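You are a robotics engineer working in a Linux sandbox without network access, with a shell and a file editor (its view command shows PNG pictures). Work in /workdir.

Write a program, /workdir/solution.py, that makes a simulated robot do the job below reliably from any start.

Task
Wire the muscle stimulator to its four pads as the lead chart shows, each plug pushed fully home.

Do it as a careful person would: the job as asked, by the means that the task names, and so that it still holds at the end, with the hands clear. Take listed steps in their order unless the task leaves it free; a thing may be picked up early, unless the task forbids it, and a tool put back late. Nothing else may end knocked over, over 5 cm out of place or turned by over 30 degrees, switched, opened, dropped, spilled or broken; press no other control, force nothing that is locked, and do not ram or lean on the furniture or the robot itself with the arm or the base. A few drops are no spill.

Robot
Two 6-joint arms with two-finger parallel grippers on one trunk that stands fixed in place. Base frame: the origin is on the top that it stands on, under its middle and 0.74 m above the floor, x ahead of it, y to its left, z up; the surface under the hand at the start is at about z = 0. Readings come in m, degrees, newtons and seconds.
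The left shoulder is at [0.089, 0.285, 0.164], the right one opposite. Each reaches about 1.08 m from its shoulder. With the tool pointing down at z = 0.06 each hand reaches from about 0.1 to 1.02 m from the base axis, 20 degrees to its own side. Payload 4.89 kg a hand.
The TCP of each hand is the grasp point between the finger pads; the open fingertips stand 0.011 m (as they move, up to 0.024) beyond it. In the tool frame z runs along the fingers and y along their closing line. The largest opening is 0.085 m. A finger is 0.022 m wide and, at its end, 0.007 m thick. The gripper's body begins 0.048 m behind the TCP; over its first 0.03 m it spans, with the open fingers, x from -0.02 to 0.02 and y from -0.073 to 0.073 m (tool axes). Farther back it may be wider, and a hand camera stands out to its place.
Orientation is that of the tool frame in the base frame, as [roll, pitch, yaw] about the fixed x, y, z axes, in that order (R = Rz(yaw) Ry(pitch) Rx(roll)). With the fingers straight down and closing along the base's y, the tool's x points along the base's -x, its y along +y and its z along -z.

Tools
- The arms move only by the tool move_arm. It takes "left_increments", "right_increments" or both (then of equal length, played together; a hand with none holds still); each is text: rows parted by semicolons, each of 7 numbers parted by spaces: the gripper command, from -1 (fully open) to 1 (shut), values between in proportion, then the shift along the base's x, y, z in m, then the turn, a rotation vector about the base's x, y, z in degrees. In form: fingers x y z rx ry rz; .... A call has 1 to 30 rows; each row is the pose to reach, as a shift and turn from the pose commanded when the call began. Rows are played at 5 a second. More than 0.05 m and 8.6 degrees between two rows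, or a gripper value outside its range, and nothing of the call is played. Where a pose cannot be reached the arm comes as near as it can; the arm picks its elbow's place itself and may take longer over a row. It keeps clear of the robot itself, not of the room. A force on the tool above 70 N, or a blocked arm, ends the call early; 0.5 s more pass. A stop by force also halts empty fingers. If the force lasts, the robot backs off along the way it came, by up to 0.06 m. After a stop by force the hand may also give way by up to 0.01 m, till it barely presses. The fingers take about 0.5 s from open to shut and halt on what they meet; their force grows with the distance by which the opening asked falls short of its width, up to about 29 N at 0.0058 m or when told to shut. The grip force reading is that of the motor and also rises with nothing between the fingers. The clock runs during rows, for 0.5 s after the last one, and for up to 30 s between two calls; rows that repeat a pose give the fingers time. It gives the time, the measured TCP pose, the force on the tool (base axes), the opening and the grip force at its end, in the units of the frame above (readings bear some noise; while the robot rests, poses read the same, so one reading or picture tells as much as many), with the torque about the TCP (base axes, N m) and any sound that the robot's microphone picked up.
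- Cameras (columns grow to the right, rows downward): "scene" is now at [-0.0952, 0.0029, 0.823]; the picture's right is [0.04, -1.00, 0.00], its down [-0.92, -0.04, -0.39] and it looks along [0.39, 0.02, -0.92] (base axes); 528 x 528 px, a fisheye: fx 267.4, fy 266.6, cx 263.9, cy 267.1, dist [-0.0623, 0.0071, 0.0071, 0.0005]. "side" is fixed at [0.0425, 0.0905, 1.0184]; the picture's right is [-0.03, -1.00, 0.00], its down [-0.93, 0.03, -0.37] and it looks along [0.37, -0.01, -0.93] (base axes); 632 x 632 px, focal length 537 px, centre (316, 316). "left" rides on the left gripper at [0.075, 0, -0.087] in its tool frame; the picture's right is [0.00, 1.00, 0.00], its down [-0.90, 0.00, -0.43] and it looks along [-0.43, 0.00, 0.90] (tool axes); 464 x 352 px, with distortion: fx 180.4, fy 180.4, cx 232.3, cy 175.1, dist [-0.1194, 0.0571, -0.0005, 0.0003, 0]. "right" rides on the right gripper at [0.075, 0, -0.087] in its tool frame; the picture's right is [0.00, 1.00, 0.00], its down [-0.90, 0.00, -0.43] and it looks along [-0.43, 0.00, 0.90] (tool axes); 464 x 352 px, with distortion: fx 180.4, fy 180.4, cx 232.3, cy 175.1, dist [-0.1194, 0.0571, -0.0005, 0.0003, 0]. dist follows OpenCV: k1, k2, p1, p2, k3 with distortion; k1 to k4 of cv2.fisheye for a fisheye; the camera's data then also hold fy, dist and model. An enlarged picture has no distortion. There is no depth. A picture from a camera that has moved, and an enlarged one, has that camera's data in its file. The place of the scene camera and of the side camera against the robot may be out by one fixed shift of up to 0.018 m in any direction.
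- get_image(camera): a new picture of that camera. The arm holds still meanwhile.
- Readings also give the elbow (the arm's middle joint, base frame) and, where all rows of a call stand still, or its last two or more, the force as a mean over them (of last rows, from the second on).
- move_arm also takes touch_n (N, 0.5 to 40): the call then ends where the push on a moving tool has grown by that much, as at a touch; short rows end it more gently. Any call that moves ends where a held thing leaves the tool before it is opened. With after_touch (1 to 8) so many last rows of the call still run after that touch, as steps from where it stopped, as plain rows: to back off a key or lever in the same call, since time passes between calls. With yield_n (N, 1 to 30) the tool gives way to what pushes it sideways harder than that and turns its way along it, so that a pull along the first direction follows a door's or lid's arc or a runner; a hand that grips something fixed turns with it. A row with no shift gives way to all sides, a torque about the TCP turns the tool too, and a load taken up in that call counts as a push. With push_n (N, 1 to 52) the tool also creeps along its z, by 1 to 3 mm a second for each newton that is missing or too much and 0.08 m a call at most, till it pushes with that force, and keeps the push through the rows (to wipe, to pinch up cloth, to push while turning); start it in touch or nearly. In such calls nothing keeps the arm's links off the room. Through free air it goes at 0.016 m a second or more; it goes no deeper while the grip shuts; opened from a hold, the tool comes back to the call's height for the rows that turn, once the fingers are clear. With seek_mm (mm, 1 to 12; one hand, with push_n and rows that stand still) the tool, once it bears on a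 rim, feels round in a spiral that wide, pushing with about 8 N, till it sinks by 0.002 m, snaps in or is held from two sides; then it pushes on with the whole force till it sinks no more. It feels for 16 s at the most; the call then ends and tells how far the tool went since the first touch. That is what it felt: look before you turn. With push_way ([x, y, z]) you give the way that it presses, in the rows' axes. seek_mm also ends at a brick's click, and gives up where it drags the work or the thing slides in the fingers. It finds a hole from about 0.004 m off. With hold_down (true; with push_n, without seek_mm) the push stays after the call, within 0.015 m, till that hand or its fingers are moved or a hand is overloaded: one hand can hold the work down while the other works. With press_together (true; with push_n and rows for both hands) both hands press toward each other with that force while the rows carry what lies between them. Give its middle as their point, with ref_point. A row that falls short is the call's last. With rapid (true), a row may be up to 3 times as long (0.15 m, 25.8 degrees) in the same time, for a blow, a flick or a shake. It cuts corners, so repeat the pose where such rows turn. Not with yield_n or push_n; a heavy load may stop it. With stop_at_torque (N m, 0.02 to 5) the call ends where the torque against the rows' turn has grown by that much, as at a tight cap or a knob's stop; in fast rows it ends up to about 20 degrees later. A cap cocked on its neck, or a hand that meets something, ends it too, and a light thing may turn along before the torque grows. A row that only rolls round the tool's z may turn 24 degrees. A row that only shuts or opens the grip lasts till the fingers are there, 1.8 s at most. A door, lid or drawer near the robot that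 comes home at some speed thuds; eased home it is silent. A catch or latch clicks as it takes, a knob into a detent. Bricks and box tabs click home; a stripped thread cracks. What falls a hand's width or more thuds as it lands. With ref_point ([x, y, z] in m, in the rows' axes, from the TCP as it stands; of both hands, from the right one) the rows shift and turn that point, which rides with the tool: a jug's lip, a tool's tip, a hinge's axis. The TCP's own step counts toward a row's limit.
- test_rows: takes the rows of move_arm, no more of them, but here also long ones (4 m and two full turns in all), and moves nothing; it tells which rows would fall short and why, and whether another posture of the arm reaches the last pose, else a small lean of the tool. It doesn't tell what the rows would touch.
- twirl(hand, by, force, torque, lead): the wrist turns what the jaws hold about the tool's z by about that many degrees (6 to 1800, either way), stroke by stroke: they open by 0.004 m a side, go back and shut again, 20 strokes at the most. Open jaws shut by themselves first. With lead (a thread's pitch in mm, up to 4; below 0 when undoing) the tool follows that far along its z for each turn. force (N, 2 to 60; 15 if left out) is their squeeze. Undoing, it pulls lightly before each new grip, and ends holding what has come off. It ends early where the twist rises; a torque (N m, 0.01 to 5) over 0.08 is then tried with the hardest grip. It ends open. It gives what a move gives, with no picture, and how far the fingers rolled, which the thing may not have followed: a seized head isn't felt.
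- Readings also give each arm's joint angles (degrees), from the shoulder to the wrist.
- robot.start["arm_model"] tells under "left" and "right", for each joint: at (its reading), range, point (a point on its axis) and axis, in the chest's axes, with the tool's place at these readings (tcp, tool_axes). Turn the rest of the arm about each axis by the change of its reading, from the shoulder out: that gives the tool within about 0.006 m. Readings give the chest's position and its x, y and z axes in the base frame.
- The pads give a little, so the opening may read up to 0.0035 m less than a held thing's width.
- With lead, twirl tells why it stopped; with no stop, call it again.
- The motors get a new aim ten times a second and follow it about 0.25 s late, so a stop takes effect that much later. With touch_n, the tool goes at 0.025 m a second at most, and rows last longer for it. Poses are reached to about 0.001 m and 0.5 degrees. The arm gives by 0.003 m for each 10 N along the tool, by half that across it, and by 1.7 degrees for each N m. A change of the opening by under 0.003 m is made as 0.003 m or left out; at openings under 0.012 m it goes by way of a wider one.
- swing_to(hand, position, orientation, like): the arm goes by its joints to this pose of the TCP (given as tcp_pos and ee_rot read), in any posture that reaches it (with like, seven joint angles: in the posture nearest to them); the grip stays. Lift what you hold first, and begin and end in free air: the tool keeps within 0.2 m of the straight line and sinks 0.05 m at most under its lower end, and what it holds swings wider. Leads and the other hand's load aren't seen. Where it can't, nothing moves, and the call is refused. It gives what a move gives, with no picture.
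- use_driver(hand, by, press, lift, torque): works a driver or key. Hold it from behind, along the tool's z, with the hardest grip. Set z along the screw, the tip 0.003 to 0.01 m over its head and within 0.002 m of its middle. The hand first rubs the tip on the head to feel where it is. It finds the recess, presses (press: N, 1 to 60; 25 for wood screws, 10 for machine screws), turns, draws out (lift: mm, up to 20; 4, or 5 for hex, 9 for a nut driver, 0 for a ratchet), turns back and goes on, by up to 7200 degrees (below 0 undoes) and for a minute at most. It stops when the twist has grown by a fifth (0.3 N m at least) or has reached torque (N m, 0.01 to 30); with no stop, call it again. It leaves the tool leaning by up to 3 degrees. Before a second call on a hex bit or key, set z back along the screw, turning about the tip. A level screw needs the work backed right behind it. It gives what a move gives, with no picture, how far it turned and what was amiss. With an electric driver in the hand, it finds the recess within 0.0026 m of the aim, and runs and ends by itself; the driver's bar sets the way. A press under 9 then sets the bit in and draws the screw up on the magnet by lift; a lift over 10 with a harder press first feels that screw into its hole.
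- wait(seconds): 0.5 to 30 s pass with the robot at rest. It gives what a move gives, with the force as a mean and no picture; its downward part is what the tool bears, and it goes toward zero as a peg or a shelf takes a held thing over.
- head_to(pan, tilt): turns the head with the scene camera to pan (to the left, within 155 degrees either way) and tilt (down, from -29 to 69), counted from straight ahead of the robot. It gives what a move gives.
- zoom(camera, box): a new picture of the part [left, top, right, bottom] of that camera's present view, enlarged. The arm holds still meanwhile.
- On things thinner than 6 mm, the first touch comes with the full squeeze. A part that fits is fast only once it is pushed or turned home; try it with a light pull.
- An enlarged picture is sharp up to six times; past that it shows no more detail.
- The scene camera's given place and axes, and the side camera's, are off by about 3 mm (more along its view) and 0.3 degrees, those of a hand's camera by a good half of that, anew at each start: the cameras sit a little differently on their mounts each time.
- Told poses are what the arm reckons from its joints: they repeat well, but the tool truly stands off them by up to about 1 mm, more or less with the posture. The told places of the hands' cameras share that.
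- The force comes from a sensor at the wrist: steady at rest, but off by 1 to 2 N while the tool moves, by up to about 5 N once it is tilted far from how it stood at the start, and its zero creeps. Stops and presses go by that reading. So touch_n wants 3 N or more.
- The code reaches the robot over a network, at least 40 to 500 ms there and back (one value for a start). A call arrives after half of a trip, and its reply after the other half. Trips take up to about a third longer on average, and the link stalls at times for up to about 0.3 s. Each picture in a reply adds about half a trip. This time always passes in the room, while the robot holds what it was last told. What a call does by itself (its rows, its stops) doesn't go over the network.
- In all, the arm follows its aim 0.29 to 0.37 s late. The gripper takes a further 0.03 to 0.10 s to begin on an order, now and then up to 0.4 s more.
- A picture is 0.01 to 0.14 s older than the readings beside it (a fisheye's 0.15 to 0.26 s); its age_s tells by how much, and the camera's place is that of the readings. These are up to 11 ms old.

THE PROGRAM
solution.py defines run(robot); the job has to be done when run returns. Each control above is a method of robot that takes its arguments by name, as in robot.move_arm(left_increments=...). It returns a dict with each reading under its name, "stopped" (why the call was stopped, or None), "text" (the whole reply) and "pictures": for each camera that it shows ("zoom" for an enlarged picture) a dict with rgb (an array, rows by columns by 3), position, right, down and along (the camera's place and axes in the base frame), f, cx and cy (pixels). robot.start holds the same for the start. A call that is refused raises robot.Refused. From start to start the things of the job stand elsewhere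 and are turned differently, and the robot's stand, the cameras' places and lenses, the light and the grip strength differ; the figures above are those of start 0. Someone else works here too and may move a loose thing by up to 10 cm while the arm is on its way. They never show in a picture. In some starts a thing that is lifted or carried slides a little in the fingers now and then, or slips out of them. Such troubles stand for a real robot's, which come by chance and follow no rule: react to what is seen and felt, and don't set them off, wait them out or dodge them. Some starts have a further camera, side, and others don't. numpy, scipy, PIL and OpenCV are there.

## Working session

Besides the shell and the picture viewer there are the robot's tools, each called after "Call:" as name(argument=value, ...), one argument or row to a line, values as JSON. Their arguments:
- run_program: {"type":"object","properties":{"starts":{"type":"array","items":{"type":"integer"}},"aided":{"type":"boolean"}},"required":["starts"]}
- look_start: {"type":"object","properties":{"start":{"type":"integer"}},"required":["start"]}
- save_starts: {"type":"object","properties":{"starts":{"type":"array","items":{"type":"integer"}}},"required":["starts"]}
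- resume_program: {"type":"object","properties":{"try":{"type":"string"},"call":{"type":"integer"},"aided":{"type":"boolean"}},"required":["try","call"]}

Start 0 reads:
t: 0.0
left_tcp_pos: [0.4823, 0.3732, 0.3081]
left_ee_rot: [180.0, 0.0, -179.9]
left_wrist_force: [0.0, 0.0, 0.0]
left_wrist_torque: [0.0, 0.0, 0.0]
left_width: 0.0851
left_finger_force: 0.1
left_joint angles: [-12.1, -12.0, 0.0, 106.3, 94.3, 89.9, -12.1]
left_elbow: [-0.024, 0.395, 0.58]
right_tcp_pos: [0.553, -0.0936, 0.3317]
right_ee_rot: [-180.0, 0.0, 180.0]
right_wrist_force: [0.0, 0.0, 0.0]
right_wrist_torque: [0.0, 0.0, 0.0]
right_width: 0.0851
right_finger_force: 0.0
right_joint angles: [20.4, 11.4, 0.0, 79.6, 91.0, 90.0, 20.5]
right_elbow: [0.136, -0.384, 0.5809]
chest position: [0.0, -0.0001, 0.1641]
chest axes: [[1.0, -0.0004, 0.0], [0.0004, 1.0, 0.0], [0.0, 0.0, 1.0]]
head pan, tilt: [2.6, 67.2]
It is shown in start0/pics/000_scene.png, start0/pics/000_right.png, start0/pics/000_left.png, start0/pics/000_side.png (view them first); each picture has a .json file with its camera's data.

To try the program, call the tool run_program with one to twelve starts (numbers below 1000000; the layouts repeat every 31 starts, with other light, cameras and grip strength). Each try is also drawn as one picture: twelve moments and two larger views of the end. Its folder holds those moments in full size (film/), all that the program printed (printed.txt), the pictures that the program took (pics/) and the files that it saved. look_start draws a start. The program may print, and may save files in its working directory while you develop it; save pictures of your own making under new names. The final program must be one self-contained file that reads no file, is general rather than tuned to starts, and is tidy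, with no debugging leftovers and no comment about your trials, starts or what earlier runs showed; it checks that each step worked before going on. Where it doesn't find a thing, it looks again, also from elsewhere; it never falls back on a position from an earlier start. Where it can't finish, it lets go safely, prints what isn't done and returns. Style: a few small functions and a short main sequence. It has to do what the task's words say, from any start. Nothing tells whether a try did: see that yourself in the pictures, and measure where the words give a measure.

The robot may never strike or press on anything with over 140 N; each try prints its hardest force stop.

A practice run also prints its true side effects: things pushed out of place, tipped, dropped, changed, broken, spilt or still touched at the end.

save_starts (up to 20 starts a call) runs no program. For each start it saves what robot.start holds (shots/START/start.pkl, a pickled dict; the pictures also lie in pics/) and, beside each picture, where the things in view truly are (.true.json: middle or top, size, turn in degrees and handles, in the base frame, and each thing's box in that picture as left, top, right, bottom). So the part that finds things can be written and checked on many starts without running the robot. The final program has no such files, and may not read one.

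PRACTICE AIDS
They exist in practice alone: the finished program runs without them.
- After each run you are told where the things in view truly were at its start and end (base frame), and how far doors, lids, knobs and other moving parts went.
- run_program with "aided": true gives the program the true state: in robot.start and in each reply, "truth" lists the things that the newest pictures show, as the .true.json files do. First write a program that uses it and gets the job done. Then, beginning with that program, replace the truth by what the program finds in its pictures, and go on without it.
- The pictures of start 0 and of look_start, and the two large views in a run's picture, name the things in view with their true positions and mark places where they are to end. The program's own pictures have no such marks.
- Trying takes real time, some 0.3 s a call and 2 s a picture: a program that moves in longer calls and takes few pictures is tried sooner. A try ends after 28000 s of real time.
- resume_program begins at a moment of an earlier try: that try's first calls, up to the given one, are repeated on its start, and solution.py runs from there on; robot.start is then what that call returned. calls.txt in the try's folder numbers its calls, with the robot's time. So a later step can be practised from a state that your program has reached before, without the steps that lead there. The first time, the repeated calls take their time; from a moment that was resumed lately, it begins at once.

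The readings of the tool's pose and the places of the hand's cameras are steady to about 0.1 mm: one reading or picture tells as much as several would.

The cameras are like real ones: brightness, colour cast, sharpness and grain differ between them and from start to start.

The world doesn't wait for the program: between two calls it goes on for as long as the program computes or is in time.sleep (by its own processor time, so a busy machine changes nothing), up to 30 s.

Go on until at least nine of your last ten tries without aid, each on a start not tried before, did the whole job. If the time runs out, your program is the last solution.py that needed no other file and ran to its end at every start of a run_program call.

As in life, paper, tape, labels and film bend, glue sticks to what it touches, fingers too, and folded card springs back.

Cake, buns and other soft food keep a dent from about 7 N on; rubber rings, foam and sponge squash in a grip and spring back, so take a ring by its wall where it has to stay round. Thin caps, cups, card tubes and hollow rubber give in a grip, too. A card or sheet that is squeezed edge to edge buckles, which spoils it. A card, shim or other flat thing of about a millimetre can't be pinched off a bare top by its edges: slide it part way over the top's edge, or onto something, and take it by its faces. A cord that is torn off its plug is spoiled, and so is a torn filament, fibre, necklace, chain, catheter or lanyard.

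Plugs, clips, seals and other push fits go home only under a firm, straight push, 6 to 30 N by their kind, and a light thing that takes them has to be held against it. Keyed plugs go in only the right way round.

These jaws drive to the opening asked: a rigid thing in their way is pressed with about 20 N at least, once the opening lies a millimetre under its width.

```bash
cd /workdir; ls -laR . | head -50; for f in start0/pics/*.json; do echo $f; cat $f; echo; done; nproc; free -g; python3 -V; python3 -c "import cv2, scipy, numpy; print(cv2.__version__, scipy.__version__, numpy.__version__)"; pip list 2>/dev/null
```

```text
.:
total 16
drwxr-xr-x  4 agent agent 4096 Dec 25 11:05 .
drwxr-xr-x 22 root  root  4096 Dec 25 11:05 ..
drwxr-xr-x  2 agent agent 4096 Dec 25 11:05 pics
drwxr-xr-x  3 agent agent 4096 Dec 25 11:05 start0

./pics:
total 8
drwxr-xr-x 2 agent agent 4096 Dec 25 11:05 .
drwxr-xr-x 4 agent agent 4096 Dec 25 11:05 ..

./start0:
total 12
drwxr-xr-x 3 agent agent 4096 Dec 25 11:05 .
drwxr-xr-x 4 agent agent 4096 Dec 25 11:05 ..
drwxr-xr-x 2 agent agent 4096 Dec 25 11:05 pics

./start0/pics:
total 1464
drwxr-xr-x 2 agent agent   4096 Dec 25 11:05 .
drwxr-xr-x 3 agent agent   4096 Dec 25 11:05 ..
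-rw-r--r-- 1 agent agent    275 Jan  1  1970 000_left.json
-rw-r--r-- 1 agent agent 234777 Jan  1  1970 000_left.png
-rw-r--r-- 1 agent agent    276 Jan  1  1970 000_right.json
-rw-r--r-- 1 agent agent 256943 Jan  1  1970 000_right.png
-rw-r--r-- 1 agent agent    271 Jan  1  1970 000_scene.json
-rw-r--r-- 1 agent agent 358344 Jan  1  1970 000_scene.png
-rw-r--r-- 1 agent agent    199 Jan  1  1970 000_side.json
-rw-r--r-- 1 agent agent 614980 Jan  1  1970 000_side.png
start0/pics/000_left.json
{"position": [0.4082, 0.3734, 0.3956], "right": [0.0002, 1.0, -0.0019], "down": [0.9023, 0.0006, 0.4312], "along": [0.4312, -0.0018, -0.9023], "f": 180.4, "cx": 232.3, "cy": 175.1, "fy": 180.4, "dist": [-0.1194, 0.0571, -0.0005, 0.0003, 0], "model": "radial", "age_s": 0.045}
start0/pics/000_right.json
{"position": [0.4788, -0.093, 0.4195], "right": [0.0016, 1.0, -0.0012], "down": [0.9024, -0.0009, 0.4309], "along": [0.4309, -0.0017, -0.9024], "f": 180.4, "cx": 232.3, "cy": 175.1, "fy": 180.4, "dist": [-0.1194, 0.0571, -0.0005, 0.0003, 0], "model": "radial", "age_s": 0.045}
start0/pics/000_scene.json
{"position": [-0.0952, 0.0029, 0.823], "right": [0.0444, -0.999, 0.0], "down": [-0.9212, -0.0409, -0.387], "along": [0.3867, 0.0172, -0.9221], "f": 267.4, "cx": 263.9, "cy": 267.1, "fy": 266.6, "dist": [-0.0623, 0.0071, 0.0071, 0.0005], "model": "fisheye", "age_s": 0.25}
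start0/pics/000_side.json
{"position": [0.0425, 0.0905, 1.0184], "right": [-0.0306, -0.9995, 0.0], "down": [-0.9299, 0.0284, -0.3667], "along": [0.3666, -0.0112, -0.9303], "f": 536.8, "cx": 316.0, "cy": 316.0, "age_s": 0.035}
2
               total        used        free      shared  buff/cache   available
Mem:               3           0           3           0           0           3
Swap:              0           0           0
Python 3.13.15
4.12.0 1.16.1 2.3.5
```

View /workdir/start0/pics/000_scene.png

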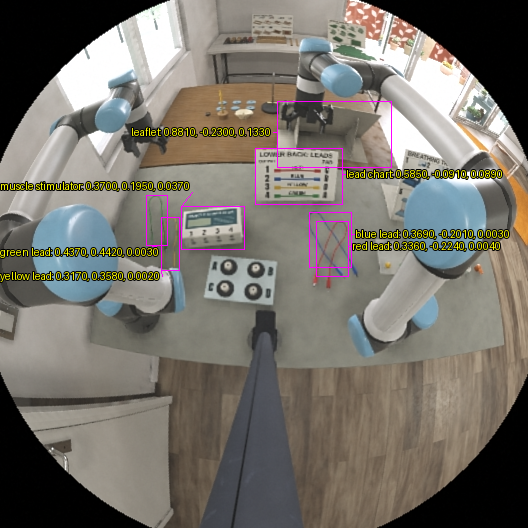

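View /workdir/start0/pics/000_side.png

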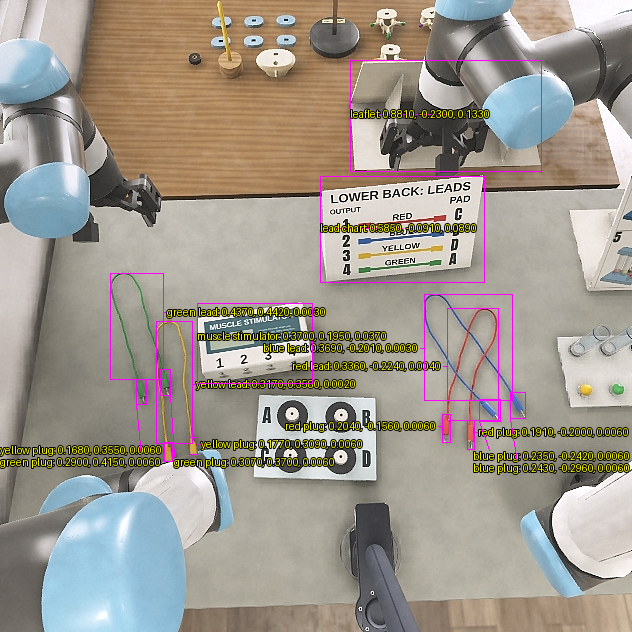

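View /workdir/start0/pics/000_left.png

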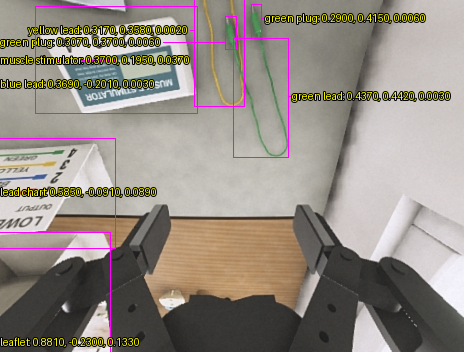

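View /workdir/start0/pics/000_right.png

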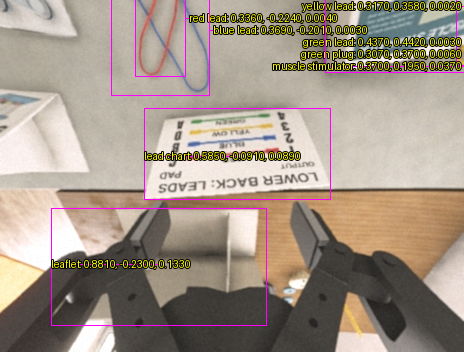

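Call:
save_starts(
  starts=[0,1,2,3,4,5,6,7,8,9,10,11,12,13,14,15],
)

```text
shots/0: start.pkl, pics/000_scene.true.json, pics/000_right.true.json, pics/000_left.true.json, pics/000_side.true.json
shots/1: start.pkl, pics/000_scene.true.json, pics/000_right.true.json, pics/000_left.true.json, pics/000_side.true.json
shots/2: start.pkl, pics/000_scene.true.json, pics/000_right.true.json, pics/000_left.true.json, pics/000_side.true.json
shots/3: start.pkl, pics/000_scene.true.json, pics/000_right.true.json, pics/000_left.true.json, pics/000_side.true.json
shots/4: start.pkl, pics/000_scene.true.json, pics/000_right.true.json, pics/000_left.true.json, pics/000_side.true.json
shots/5: start.pkl, pics/000_scene.true.json, pics/000_right.true.json, pics/000_left.true.json, pics/000_side.true.json
shots/6: start.pkl, pics/000_scene.true.json, pics/000_right.true.json, pics/000_left.true.json, pics/000_side.true.json
shots/7: start.pkl, pics/000_scene.true.json, pics/000_right.true.json, pics/000_left.true.json, pics/000_side.true.json
shots/8: start.pkl, pics/000_scene.true.json, pics/000_right.true.json, pics/000_left.true.json, pics/000_side.true.json
shots/9: start.pkl, pics/000_scene.true.json, pics/000_right.true.json, pics/000_left.true.json, pics/000_side.true.json
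shots/10: start.pkl, pics/000_scene.true.json, pics/000_right.true.json, pics/000_left.true.json, pics/000_side.true.json
shots/11: start.pkl, pics/000_scene.true.json, pics/000_right.true.json, pics/000_left.true.json, pics/000_side.true.json
shots/12: start.pkl, pics/000_scene.true.json, pics/000_right.true.json, pics/000_left.true.json, pics/000_side.true.json
shots/13: start.pkl, pics/000_scene.true.json, pics/000_right.true.json, pics/000_left.true.json, pics/000_side.true.json
shots/14: start.pkl, pics/000_scene.true.json, pics/000_right.true.json, pics/000_left.true.json, pics/000_side.true.json
shots/15: start.pkl, pics/000_scene.true.json, pics/000_right.true.json, pics/000_left.true.json, pics/000_side.true.json
```

```bash
cd /workdir; ls shots/0 shots/0/pics; cat shots/0/pics/000_side.true.json; echo; python3 -c "
import pickle
s=pickle.load(open('shots/0/start.pkl','rb'))
for k,v in s.items():
    if k=='pictures':
        for c,p in v.items():
            print(c,{a:(b.shape if hasattr(b,'shape') and b.ndim>1 else b) for a,b in p.items()})
    else: print(k,repr(v))
"
```

```text
shots/0:
pics
start.pkl

shots/0/pics:
000_left.json
000_left.png
000_left.true.json
000_right.json
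000_right.png
000_right.true.json
000_scene.json
000_scene.png
000_scene.true.json
000_side.json
000_side.png
000_side.true.json
{"time_s": 0.0, "things": [{"name": "red lead", "centre": [0.336, -0.224, 0.004], "corners": [[0.428, -0.28, 0.002], [0.437, -0.253, 0.004], [0.227, -0.161, 0.006], [0.215, -0.203, 0.006]], "top_z": 0.006, "box": [447, 308, 498, 420]}, {"name": "red plug", "centre": [0.204, -0.156, 0.006], "size": [0.012, 0.012, 0.052], "yaw": -102.0, "tilt": 90, "foot_top_z": [-0.001, 0.013], "box": [442, 414, 450, 442]}, {"name": "red plug", "centre": [0.191, -0.2, 0.006], "size": [0.012, 0.012, 0.052], "yaw": -96.0, "tilt": 90, "foot_top_z": [-0.001, 0.013], "box": [467, 420, 474, 449]}, {"name": "blue lead", "centre": [0.369, -0.201, 0.003], "corners": [[0.266, -0.288, 0.006], [0.474, -0.174, 0.002], [0.459, -0.145, 0.002], [0.254, -0.227, 0.006]], "top_z": 0.006, "box": [424, 294, 512, 400]}, {"name": "blue plug", "centre": [0.235, -0.242, 0.006], "size": [0.012, 0.012, 0.052], "yaw": -51.0, "tilt": 90, "foot_top_z": [0.0, 0.012], "box": [479, 399, 500, 421]}, {"name": "blue plug", "centre": [0.243, -0.296, 0.006], "size": [0.012, 0.012, 0.052], "yaw": -70.0, "tilt": 90, "foot_top_z": [0.0, 0.012], "box": [510, 392, 525, 418]}, {"name": "yellow lead", "centre": [0.317, 0.358, 0.002], "corners": [[0.2, 0.314, 0.006], [0.426, 0.358, 0.002], [0.421, 0.391, 0.002], [0.191, 0.359, 0.006]], "top_z": 0.006, "box": [156, 321, 192, 443]}, {"name": "yellow plug", "centre": [0.168, 0.355, 0.006], "size": [0.012, 0.012, 0.052], "yaw": -79.0, "tilt": 90, "foot_top_z": [0.0, 0.012], "box": [164, 442, 172, 461]}, {"name": "yellow plug", "centre": [0.177, 0.309, 0.006], "size": [0.012, 0.012, 0.052], "yaw": -79.0, "tilt": 90, "foot_top_z": [0.0, 0.012], "box": [189, 437,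 197, 454]}, {"name": "green lead", "centre": [0.437, 0.442, 0.003], "corners": [[0.33, 0.377, 0.007], [0.54, 0.462, 0.002], [0.527, 0.496, 0.002], [0.313, 0.423, 0.006]], "top_z": 0.007, "box": [110, 273, 163, 379]}, {"name": "green plug", "centre": [0.29, 0.415, 0.006], "size": [0.012, 0.012, 0.052], "yaw": -70.0, "tilt": 90, "foot_top_z": [0.0, 0.012], "box": [136, 379, 146, 404]}, {"name": "green plug", "centre": [0.307, 0.37, 0.006], "size": [0.012, 0.012, 0.052], "yaw": -73.0, "tilt": 89, "foot_top_z": [0.0, 0.013], "box": [160, 369, 170, 395]}, {"name": "lead chart", "centre": [0.585, -0.091, 0.089], "size": [0.3, 0.128, 0.179], "yaw": -85.0, "tilt": 0, "foot_top_z": [0.0, 0.179], "box": [320, 176, 484, 282]}, {"name": "muscle stimulator", "centre": [0.37, 0.195, 0.037], "size": [0.2, 0.11, 0.074], "yaw": -82.0, "tilt": 0, "foot_top_z": [0.0, 0.074], "box": [197, 303, 312, 383]}, {"name": "leaflet", "centre": [0.881, -0.23, 0.133], "size": [0.42, 0.193, 0.265], "yaw": 90.0, "tilt": 0, "foot_top_z": [0.0, 0.265], "box": [350, 60, 541, 171]}]}
stopped None
text 't: 0.0\nleft_tcp_pos: [0.4823, 0.3732, 0.3081]\nleft_ee_rot: [180.0, 0.0, -179.9]\nleft_wrist_force: [0.0, 0.0, 0.0]\nleft_wrist_torque: [0.0, 0.0, 0.0]\nleft_width: 0.0851\nleft_finger_force: 0.1\nleft_joint angles: [-12.1, -12.0, 0.0, 106.3, 94.3, 89.9, -12.1]\nleft_elbow: [-0.024, 0.395, 0.58]\nright_tcp_pos: [0.553, -0.0936, 0.3317]\nright_ee_rot: [-180.0, 0.0, 180.0]\nright_wrist_force: [0.0, 0.0, 0.0]\nright_wrist_torque: [0.0, 0.0, 0.0]\nright_width: 0.0851\nright_finger_force: 0.0\nright_joint angles: [20.4, 11.4, 0.0, 79.6, 91.0, 90.0, 20.5]\nright_elbow: [0.136, -0.384, 0.5809]\nchest position: [0.0, -0.0001, 0.1641]\nchest axes: [[1.0, -0.0004, 0.0], [0.0004, 1.0, 0.0], [0.0, 0.0, 1.0]]\nhead pan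, tilt: [2.6, 67.2]'
t 0.0
left_tcp_pos [0.4823, 0.3732, 0.3081]
left_ee_rot [180.0, 0.0, -179.9]
left_wrist_force [0.0, 0.0, 0.0]
left_wrist_torque [0.0, 0.0, 0.0]
left_width 0.0851
left_finger_force 0.1
left_joint angles [-12.1, -12.0, 0.0, 106.3, 94.3, 89.9, -12.1]
left_elbow [-0.024, 0.395, 0.58]
right_tcp_pos [0.553, -0.0936, 0.3317]
right_ee_rot [-180.0, 0.0, 180.0]
right_wrist_force [0.0, 0.0, 0.0]
right_wrist_torque [0.0, 0.0, 0.0]
right_width 0.0851
right_finger_force 0.0
right_joint angles [20.4, 11.4, 0.0, 79.6, 91.0, 90.0, 20.5]
right_elbow [0.136, -0.384, 0.5809]
chest position [0.0, -0.0001, 0.1641]
chest axes [[1.0, -0.0004, 0.0], [0.0004, 1.0, 0.0], [0.0, 0.0, 1.0]]
head pan, tilt [2.6, 67.2]
scene {'position': array([-0.0952,  0.0029,  0.823 ]), 'right': array([ 0.0444, -0.999 ,  0.    ]), 'down': array([-0.9212, -0.0409, -0.387 ]), 'along': array([ 0.3867,  0.0172, -0.9221]), 'f': 267.4, 'cx': 263.9, 'cy': 267.1, 'fy': 266.6, 'dist': array([-0.0623,  0.0071,  0.0071,  0.0005]), 'model': 'fisheye', 'age_s': 0.25, 'rgb': (528, 528, 3)}
right {'position': array([ 0.4788, -0.093 ,  0.4195]), 'right': array([ 0.0016,  1.    , -0.0012]), 'down': array([ 9.024e-01, -9.000e-04,  4.309e-01]), 'along': array([ 0.4309, -0.0017, -0.9024]), 'f': 180.4, 'cx': 232.3, 'cy': 175.1, 'fy': 180.4, 'dist': array([-0.1194,  0.0571, -0.0005,  0.0003,  0.    ]), 'model': 'radial', 'age_s': 0.045, 'rgb': (352, 464, 3)}
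left {'position': array([0.4082, 0.3734, 0.3956]), 'right': array([ 2.0e-04,  1.0e+00, -1.9e-03]), 'down': array([9.023e-01, 6.000e-04, 4.312e-01]), 'along': array([ 0.4312, -0.0018, -0.9023]), 'f': 180.4, 'cx': 232.3, 'cy': 175.1, 'fy': 180.4, 'dist': array([-0.1194,  0.0571, -0.0005,  0.0003,  0.    ]), 'model': 'radial', 'age_s': 0.045, 'rgb': (352, 464, 3)}
side {'position': array([0.0425, 0.0905, 1.0184]), 'right': array([-0.0306, -0.9995,  0.    ]), 'down': array([-0.9299,  0.0284, -0.3667]), 'along': array([ 0.3666, -0.0112, -0.9303]), 'f': 536.8, 'cx': 316.0, 'cy': 316.0, 'age_s': 0.035, 'rgb': (632, 632, 3)}
arm_model {'left': {'at': [-12.14, -11.95, 0.0, 106.28, 94.35, 89.95, -12.06], 'range': [[-170.0, 170.0], [-95.0, 112.0], [0.0, 0.0], [2.0, 164.0], [-66.0, 273.0], [-170.0, 170.0], [-175.0, 175.0]], 'point': [[0.06, 0.42, 0.0], [0.089, 0.2851, 0.0], [0.089, 0.2851, 0.0], [-0.0246, 0.3947, 0.4158], [0.3576, 0.4768, 0.3862], [0.3843, 0.3527, 0.3862], [0.4821, 0.3736, 0.2862]], 'axis': [[0.0, 0.0, -1.0], [-0.2103, 0.9776, 0.0], [0.0, 0.0, 0.0], [-0.2103, 0.9776, 0.0], [0.2103, -0.9776, 0.0], [0.9776, 0.2103, 0.0002], [-0.0004, 0.0008, 1.0]], 'slides': [False, False, False, False, False, False, False], 'tcp': [0.4821, 0.3735, 0.1442], 'tool_axes': [[-1.0, -0.0014, -0.0004], [-0.0014, 1.0, -0.0008], [0.0004, -0.0008, -1.0]]}, 'right': {'at': [20.44, 11.43, 0.0, 79.55, 90.98, 90.02, 20.45], 'range': [[-170.0, 170.0], [-95.0, 112.0], [0.0, 0.0], [2.0, 164.0], [-66.0, 273.0], [-170.0, 170.0], [-175.0, 175.0]], 'point': [[0.06, -0.42, 0.0], [0.0118, -0.2907, 0.0], [0.0118, -0.2907, 0.0], [0.1365, -0.384, 0.4166], [0.5037, -0.2471, 0.4099], [0.4594, -0.1281, 0.4099], [0.5531, -0.0932, 0.3099]], 'axis': [[0.0, 0.0, 1.0], [-0.3493, 0.937, 0.0], [0.0, 0.0, 0.0], [-0.3493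, 0.937, 0.0], [0.3493, -0.937, 0.0], [-0.937, -0.3493, 0.0001], [0.0, -0.0003, -1.0]], 'slides': [False, False, False, False, False, False, False], 'tcp': [0.5531, -0.0933, 0.1678], 'tool_axes': [[-1.0, 0.0002, 0.0], [0.0002, 1.0, -0.0003], [0.0, -0.0003, -1.0]]}}
```

Call:
save_starts(
  starts=[16,17,18,19,20],
)

```text
shots/16: start.pkl, pics/000_scene.true.json, pics/000_right.true.json, pics/000_left.true.json, pics/000_side.true.json
shots/17: start.pkl, pics/000_scene.true.json, pics/000_right.true.json, pics/000_left.true.json, pics/000_side.true.json
shots/18: start.pkl, pics/000_scene.true.json, pics/000_right.true.json, pics/000_left.true.json, pics/000_side.true.json
shots/19: start.pkl, pics/000_scene.true.json, pics/000_right.true.json, pics/000_left.true.json, pics/000_side.true.json
shots/20: start.pkl, pics/000_scene.true.json, pics/000_right.true.json, pics/000_left.true.json, pics/000_side.true.json
```

```bash
cd /workdir; mkdir -p v; cat > mont.py <<'E'
import pickle,sys,numpy as np,cv2
def load(i): return pickle.load(open(f'shots/{i}/start.pkl','rb'))
if __name__=='__main__':
    for g in range(0,16,4):
        ims=[]
        for i in range(g,g+4):
            s=load(i); im=s['pictures']['side']['rgb'].copy()
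            cv2.putText(im,str(i),(10,30),0,1,(255,0,0),2); ims.append(im)
        m=np.vstack([np.hstack(ims[:2]),np.hstack(ims[2:])])
        cv2.imwrite(f'v/side{g}.png',m[...,::-1])
E
python3 mont.py
```

```text
(no output)
```

View /workdir/v/side0.png

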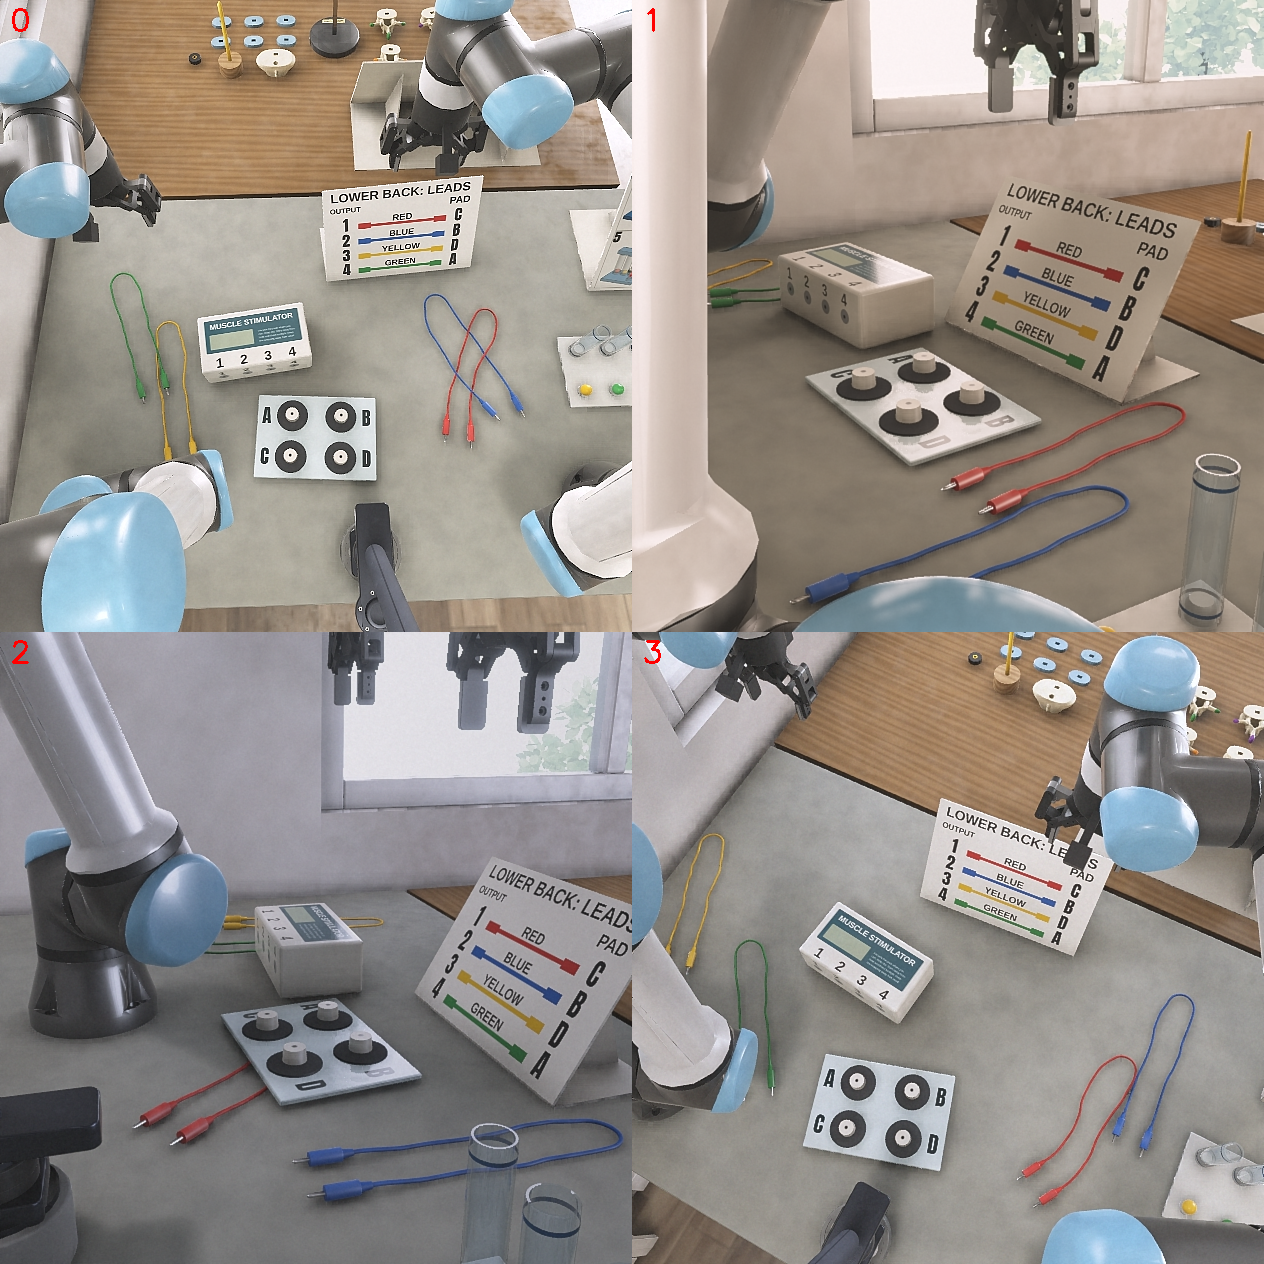

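View /workdir/v/side4.png

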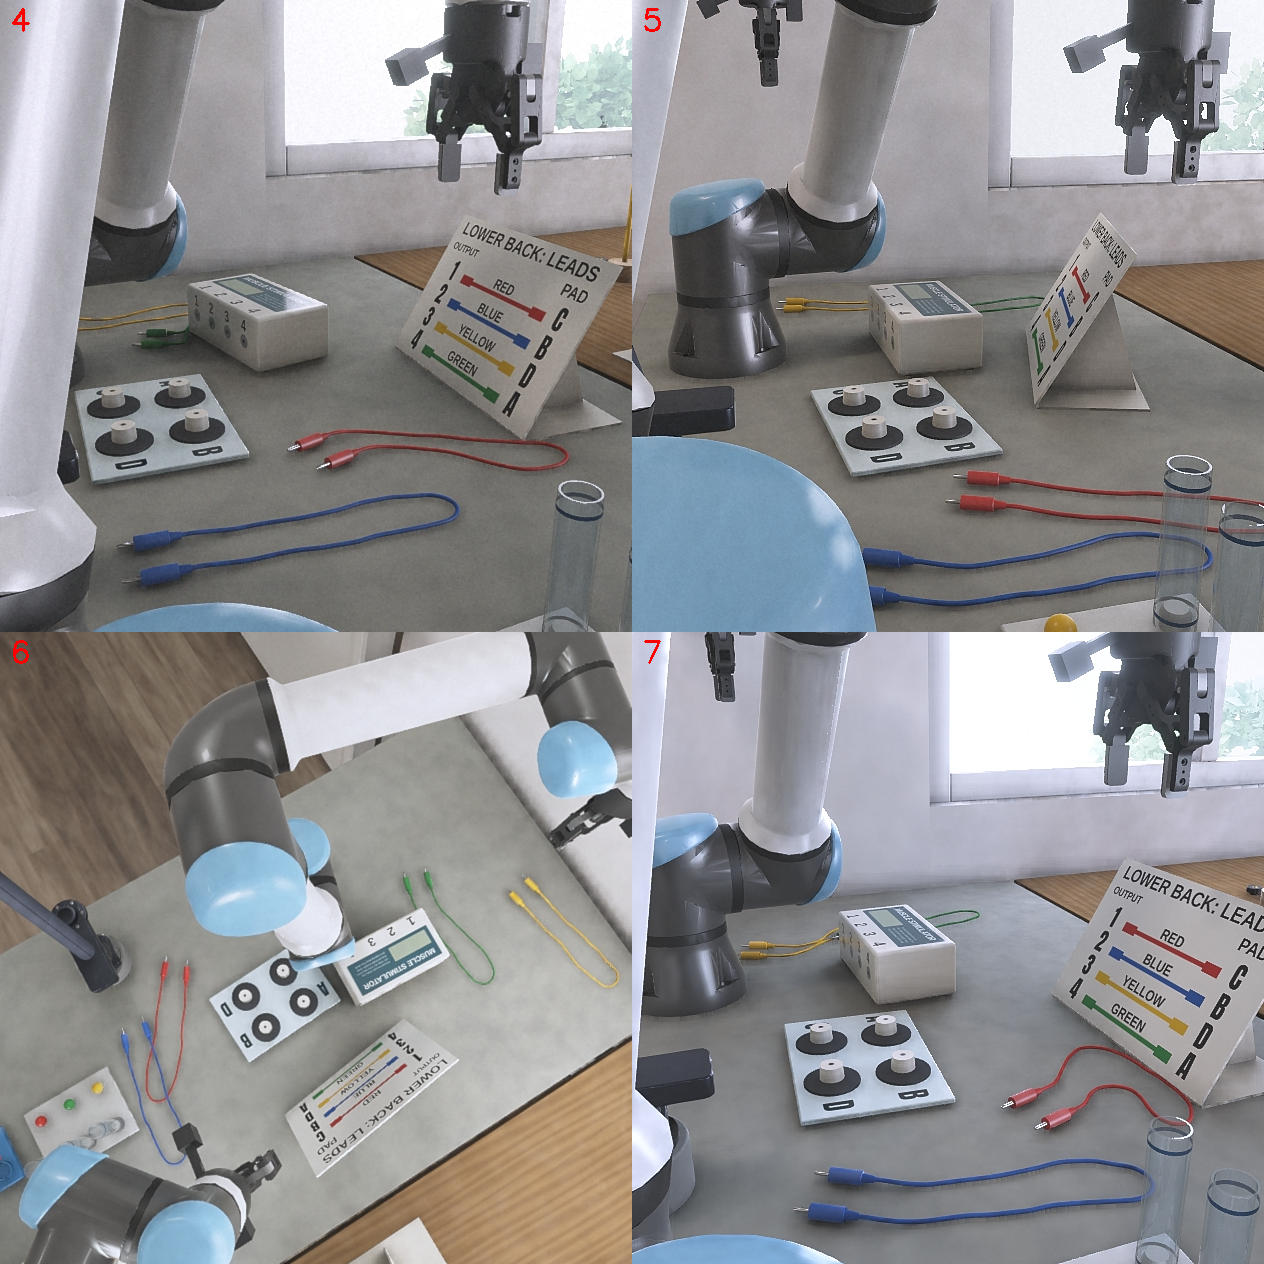

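View /workdir/v/side8.png

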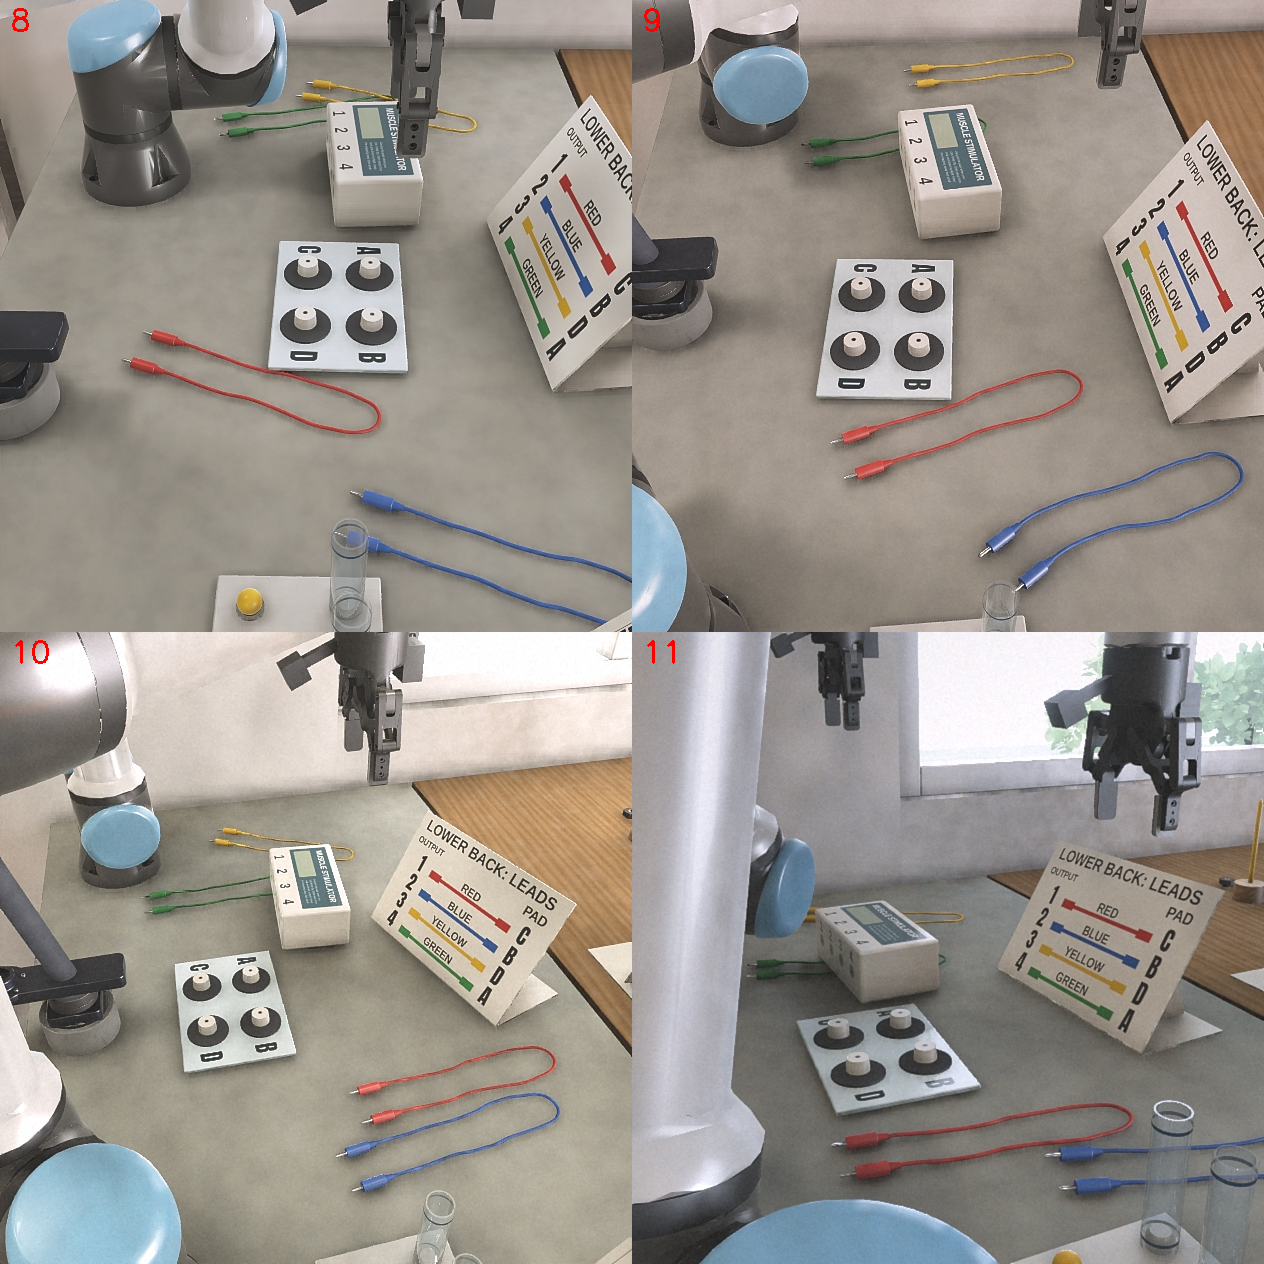

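```bash
cd /workdir; python3 -c "
import json,glob
for i in range(21):
    th={}
    for f in glob.glob(f'shots/{i}/pics/*.true.json'):
        for t in json.load(open(f))['things']:
            th[(t['name'],tuple(t['centre']))]=t
    print('---',i, len(glob.glob(f'shots/{i}/pics/*.true.json')))
    print('; '.join(f\"{k[0]} {t['centre']} {t.get('yaw')} \" for k,t in sorted(th.items()) if 'lead'!=k[0][-4:]))
"

```

```text
--- 0 4
blue plug [0.235, -0.242, 0.006] -51.0 ; blue plug [0.243, -0.296, 0.006] -70.0 ; green plug [0.29, 0.415, 0.006] -70.0 ; green plug [0.307, 0.37, 0.006] -73.0 ; lead chart [0.585, -0.091, 0.089] -85.0 ; leaflet [0.881, -0.23, 0.133] 90.0 ; muscle stimulator [0.37, 0.195, 0.037] -82.0 ; red plug [0.191, -0.2, 0.006] -96.0 ; red plug [0.204, -0.156, 0.006] -102.0 ; yellow plug [0.168, 0.355, 0.006] -79.0 ; yellow plug [0.177, 0.309, 0.006] -79.0 
--- 1 4
blue plug [0.136, -0.079, 0.006] -84.0 ; blue plug [0.142, -0.125, 0.006] -84.0 ; clear tube [0.345, -0.225, 0.064] 180.0 ; green plug [0.228, 0.55, 0.006] -102.0 ; green plug [0.238, 0.594, 0.006] -102.0 ; lead chart [0.548, 0.214, 0.089] -82.0 ; muscle stimulator [0.368, 0.42, 0.037] -80.0 ; pad board [0.329, 0.163, 0.014] -85.0 ; red plug [0.294, 0.0, 0.006] -79.0 ; red plug [0.303, -0.045, 0.006] -79.0 ; yellow plug [0.109, 0.613, 0.006] -60.0 ; yellow plug [0.133, 0.573, 0.006] -60.0 
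--- 2 4
blue plug [0.242, -0.001, 0.006] -90.0 ; blue plug [0.242, 0.045, 0.006] -90.0 ; clear tube [0.295, -0.185, 0.064] 180.0 ; clear tube [0.295, -0.125, 0.064] 180.0 ; green plug [0.17, 0.616, 0.006] -96.0 ; green plug [0.175, 0.662, 0.006] -96.0 ; lead chart [0.529, 0.222, 0.089] -88.0 ; muscle stimulator [0.346, 0.495, 0.038] -92.0 ; red plug [0.113, 0.149, 0.006] -50.0 ; red plug [0.142, 0.113, 0.006] -51.0 ; yellow plug [0.28, 0.734, 0.006] -101.0 ; yellow plug [0.289, 0.779, 0.006] -101.0 
--- 3 4
blue plug [0.327, -0.336, 0.006] -90.0 ; blue plug [0.327, -0.29, 0.006] -90.0 ; green plug [0.138, 0.245, 0.006] -53.0 ; lead chart [0.622, 0.042, 0.089] -86.0 ; muscle stimulator [0.382, 0.198, 0.037] -96.0 ; red plug [0.18, -0.23, 0.006] -122.0 ; red plug [0.205, -0.191, 0.006] -122.0 ; yellow plug [0.234, 0.531, 0.006] -69.0 ; yellow plug [0.251, 0.488, 0.006] -69.0 
--- 4 4
blue plug [0.119, -0.041, 0.006] -96.0 ; blue plug [0.124, 0.005, 0.006] -96.0 ; clear tube [0.345, -0.225, 0.064] 180.0 ; green plug [0.231, 0.463, 0.006] -111.0 ; green plug [0.247, 0.505, 0.006] -111.0 ; lead chart [0.586, 0.17, 0.089] -94.0 ; muscle stimulator [0.366, 0.416, 0.037] -80.0 ; pad board [0.179, 0.223, 0.014] -94.0 ; red plug [0.308, 0.108, 0.006] -75.0 ; red plug [0.321, 0.063, 0.006] -75.0 ; yellow plug [0.101, 0.602, 0.006] -122.0 ; yellow plug [0.125, 0.641, 0.006] -122.0 
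--- 5 4
blue plug [0.153, -0.141, 0.006] -115.0 ; blue plug [0.172, -0.099, 0.006] -115.0 ; clear tube [0.345, -0.285, 0.064] 180.0 ; clear tube [0.345, -0.225, 0.064] 180.0 ; green plug [0.325, 0.58, 0.006] -78.0 ; green plug [0.335, 0.536, 0.006] -78.0 ; lead chart [0.499, 0.282, 0.089] -108.0 ; pad board [0.236, 0.157, 0.014] -85.0 ; red plug [0.264, -0.038, 0.006] -113.0 ; red plug [0.283, 0.004, 0.006] -113.0 ; yellow plug [0.157, 0.641, 0.006] -99.0 ; yellow plug [0.164, 0.686, 0.006] -99.0 
--- 6 4
blue plug [0.159, -0.041, 0.006] -107.0 ; blue plug [0.16, 0.007, 0.006] -99.0 ; clear tube [0.295, -0.185, 0.064] 180.0 ; clear tube [0.295, -0.125, 0.064] 180.0 ; green plug [0.175, 0.616, 0.006] -106.0 ; green plug [0.187, 0.659, 0.006] -106.0 ; lead chart [0.491, 0.314, 0.089] -83.0 ; pad board [0.243, 0.255, 0.014] -87.0 ; red plug [0.072, 0.095, 0.006] -129.0 ; red plug [0.103, 0.129, 0.006] -122.0 ; yellow plug [0.309, 0.837, 0.006] -80.0 ; yellow plug [0.318, 0.792, 0.006] -80.0 
--- 7 4
blue plug [0.143, -0.086, 0.006] -121.0 ; blue plug [0.166, -0.046, 0.006] -121.0 ; clear tube [0.345, -0.285, 0.064] 180.0 ; clear tube [0.345, -0.225, 0.064] 180.0 ; green plug [0.308, 0.573, 0.006] -73.0 ; green plug [0.321, 0.53, 0.006] -73.0 ; lead chart [0.575, 0.093, 0.089] -89.0 ; pad board [0.229, 0.149, 0.014] -94.0 ; red plug [0.356, 0.012, 0.006] -73.0 ; red plug [0.37, -0.031, 0.006] -73.0 ; yellow plug [0.152, 0.527, 0.006] -111.0 ; yellow plug [0.168, 0.57, 0.006] -111.0 
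--- 8 4
blue plug [0.359, -0.16, 0.006] -109.0 ; blue plug [0.374, -0.117, 0.006] -109.0 ; clear tube [0.345, -0.285, 0.064] 180.0 ; clear tube [0.345, -0.225, 0.064] 180.0 ; green plug [0.177, 0.573, 0.006] -73.0 ; green plug [0.19, 0.528, 0.006] -72.0 ; lead chart [0.612, 0.179, 0.089] -84.0 ; pad board [0.34, 0.156, 0.015] -91.0 ; red plug [0.129, 0.05, 0.006] -110.0 ; red plug [0.145, 0.093, 0.006] -110.0 ; yellow plug [0.298, 0.636, 0.006] -105.0 ; yellow plug [0.314, 0.679, 0.006] -106.0 
--- 9 4
blue plug [0.361, -0.322, 0.006] -55.0 ; blue plug [0.387, -0.36, 0.006] -55.0 ; green plug [0.169, 0.339, 0.006] -83.0 ; green plug [0.175, 0.294, 0.006] -83.0 ; lead chart [0.62, -0.047, 0.089] -88.0 ; muscle stimulator [0.353, 0.219, 0.037] -85.0 ; pad board [0.265, -0.033, 0.014] -95.0 ; red plug [0.222, -0.19, 0.006] -72.0 ; red plug [0.236, -0.233, 0.006] -72.0 ; yellow plug [0.33, 0.535, 0.006] -82.0 ; yellow plug [0.337, 0.49, 0.006] -82.0 
--- 10 4
blue plug [0.313, -0.283, 0.006] -84.0 ; blue plug [0.319, -0.328, 0.006] -84.0 ; green plug [0.12, 0.299, 0.006] -87.0 ; green plug [0.122, 0.252, 0.006] -87.0 ; lead chart [0.578, 0.022, 0.089] -72.0 ; muscle stimulator [0.371, 0.191, 0.038] -96.0 ; pad board [0.207, -0.01, 0.014] -91.0 ; red plug [0.353, -0.201, 0.006] -86.0 ; red plug [0.357, -0.247, 0.006] -86.0 ; yellow plug [0.257, 0.453, 0.006] -119.0 ; yellow plug [0.28, 0.493, 0.006] -119.0 
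--- 11 4
blue plug [0.338, -0.144, 0.006] -106.0 ; blue plug [0.35, -0.1, 0.006] -106.0 ; clear tube [0.345, -0.225, 0.064] 180.0 ; green plug [0.191, 0.437, 0.006] -102.0 ; green plug [0.2, 0.481, 0.006] -102.0 ; lead chart [0.575, 0.189, 0.089] -85.0 ; muscle stimulator [0.336, 0.394, 0.038] -89.0 ; pad board [0.261, 0.154, 0.014] -94.0 ; red plug [0.179, -0.05, 0.006] -97.0 ; red plug [0.185, -0.004, 0.006] -97.0 ; yellow plug [0.309, 0.665, 0.006] -115.0 ; yellow plug [0.329, 0.707, 0.006] -115.0 
--- 12 4
blue plug [0.345, -0.026, 0.006] -83.0 ; blue plug [0.351, -0.072, 0.006] -83.0 ; clear tube [0.345, -0.235, 0.064] 180.0 ; clear tube [0.345, -0.175, 0.064] 180.0 ; green plug [0.224, 0.647, 0.006] -87.0 ; green plug [0.226, 0.601, 0.006] -87.0 ; lead chart [0.594, 0.167, 0.089] -90.0 ; pad board [0.322, 0.209, 0.014] -95.0 ; red plug [0.18, 0.002, 0.006] -93.0 ; red plug [0.182, 0.048, 0.006] -93.0 ; yellow plug [0.251, 0.755, 0.006] -69.0 ; yellow plug [0.267, 0.712, 0.006] -69.0 
--- 13 4
blue plug [0.203, 0.011, 0.006] -95.0 ; blue plug [0.207, 0.057, 0.006] -95.0 ; clear tube [0.345, -0.235, 0.064] 180.0 ; clear tube [0.345, -0.175, 0.064] 180.0 ; green plug [0.273, 0.64, 0.006] -55.0 ; green plug [0.299, 0.603, 0.006] -55.0 ; lead chart [0.61, 0.289, 0.089] -92.0 ; muscle stimulator [0.361, 0.46, 0.037] -87.0 ; pad board [0.285, 0.228, 0.014] -88.0 ; red plug [0.137, 0.075, 0.006] -107.0 ; red plug [0.151, 0.12, 0.006] -107.0 ; yellow plug [0.11, 0.643, 0.006] -105.0 
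--- 14 4
blue plug [0.253, -0.025, 0.006] -74.0 ; blue plug [0.266, -0.069, 0.006] -74.0 ; clear tube [0.345, -0.175, 0.064] 180.0 ; green plug [0.158, 0.535, 0.006] -127.0 ; green plug [0.185, 0.571, 0.006] -127.0 ; lead chart [0.487, 0.278, 0.089] -83.0 ; muscle stimulator [0.332, 0.441, 0.038] -88.0 ; pad board [0.272, 0.195, 0.014] -87.0 ; red plug [0.121, 0.124, 0.006] -58.0 ; red plug [0.146, 0.085, 0.006] -58.0 ; yellow plug [0.133, 0.637, 0.006] -113.0 ; yellow plug [0.151, 0.68, 0.006] -113.0 
--- 15 4
blue plug [0.105, -0.04, 0.006] -110.0 ; blue plug [0.121, 0.003, 0.006] -110.0 ; clear tube [0.345, -0.225, 0.064] 180.0 ; green plug [0.227, 0.55, 0.006] -91.0 ; green plug [0.228, 0.595, 0.006] -91.0 ; lead chart [0.598, 0.264, 0.089] -86.0 ; muscle stimulator [0.362, 0.405, 0.037] -86.0 ; pad board [0.299, 0.154, 0.014] -91.0 ; red plug [0.34, -0.036, 0.006] -116.0 ; red plug [0.36, 0.005, 0.006] -116.0 ; yellow plug [0.25, 0.674, 0.006] -53.0 ; yellow plug [0.278, 0.638, 0.006] -53.0 
--- 16 4
blue plug [0.194, -0.15, 0.006] -109.0 ; blue plug [0.209, -0.106, 0.006] -109.0 ; clear tube [0.345, -0.225, 0.064] 180.0 ; green plug [0.154, 0.484, 0.006] -59.0 ; green plug [0.177, 0.445, 0.006] -59.0 ; lead chart [0.505, 0.253, 0.089] -102.0 ; leaflet [0.881, -0.03, 0.133] 90.0 ; muscle stimulator [0.328, 0.389, 0.037] -94.0 ; red plug [0.147, 0.016, 0.006] -60.0 ; red plug [0.17, -0.024, 0.006] -60.0 ; yellow plug [0.147, 0.576, 0.006] -59.0 ; yellow plug [0.171, 0.537, 0.006] -59.0 
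--- 17 4
blue plug [0.246, -0.066, 0.006] -116.0 ; blue plug [0.266, -0.024, 0.006] -116.0 ; clear tube [0.345, -0.235, 0.064] 180.0 ; clear tube [0.345, -0.175, 0.064] 180.0 ; green plug [0.246, 0.575, 0.006] -69.0 ; green plug [0.262, 0.532, 0.006] -69.0 ; lead chart [0.615, 0.263, 0.089] -94.0 ; pad board [0.295, 0.204, 0.015] -88.0 ; red plug [0.131, 0.095, 0.006] -115.0 ; red plug [0.15, 0.137, 0.006] -115.0 ; yellow plug [0.252, 0.727, 0.006] -64.0 ; yellow plug [0.272, 0.686, 0.006] -64.0 
--- 18 4
blue plug [0.182, -0.053, 0.006] -126.0 ; blue plug [0.209, -0.016, 0.006] -126.0 ; clear tube [0.345, -0.285, 0.064] 180.0 ; clear tube [0.345, -0.225, 0.064] 180.0 ; green plug [0.225, 0.498, 0.006] -97.0 ; green plug [0.231, 0.543, 0.006] -97.0 ; lead chart [0.587, 0.203, 0.089] -101.0 ; red plug [0.221, 0.087, 0.006] -73.0 ; red plug [0.234, 0.043, 0.006] -73.0 ; yellow ball [0.265, -0.225, 0.017] 180.0 ; yellow plug [0.243, 0.715, 0.006] -63.0 ; yellow plug [0.264, 0.674, 0.006] -63.0 
--- 19 4
blue plug [0.081, -0.173, 0.006] -95.0 ; blue plug [0.084, -0.127, 0.006] -95.0 ; clear tube [0.295, -0.275, 0.064] 180.0 ; green plug [0.209, 0.457, 0.006] -111.0 ; green plug [0.225, 0.499, 0.006] -111.0 ; lead chart [0.546, 0.176, 0.089] -101.0 ; muscle stimulator [0.306, 0.354, 0.037] -90.0 ; pad board [0.23, 0.103, 0.014] -99.0 ; red plug [0.232, -0.051, 0.006] -73.0 ; red plug [0.245, -0.095, 0.006] -73.0 ; yellow plug [0.315, 0.575, 0.006] -104.0 ; yellow plug [0.327, 0.62, 0.006] -104.0 
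--- 20 4
blue plug [0.138, -0.02, 0.006] -79.0 ; blue plug [0.147, -0.065, 0.006] -79.0 ; clear tube [0.295, -0.235, 0.064] 180.0 ; clear tube [0.295, -0.175, 0.064] 180.0 ; green plug [0.271, 0.664, 0.006] -86.0 ; green plug [0.275, 0.619, 0.006] -86.0 ; lead chart [0.473, 0.238, 0.089] -78.0 ; pad board [0.253, 0.209, 0.014] -90.0 ; red plug [0.067, 0.106, 0.006] -108.0 ; red plug [0.081, 0.15, 0.006] -108.0 ; yellow plug [0.088, 0.613, 0.006] -76.0 ; yellow plug [0.099, 0.568, 0.006] -76.0 
```

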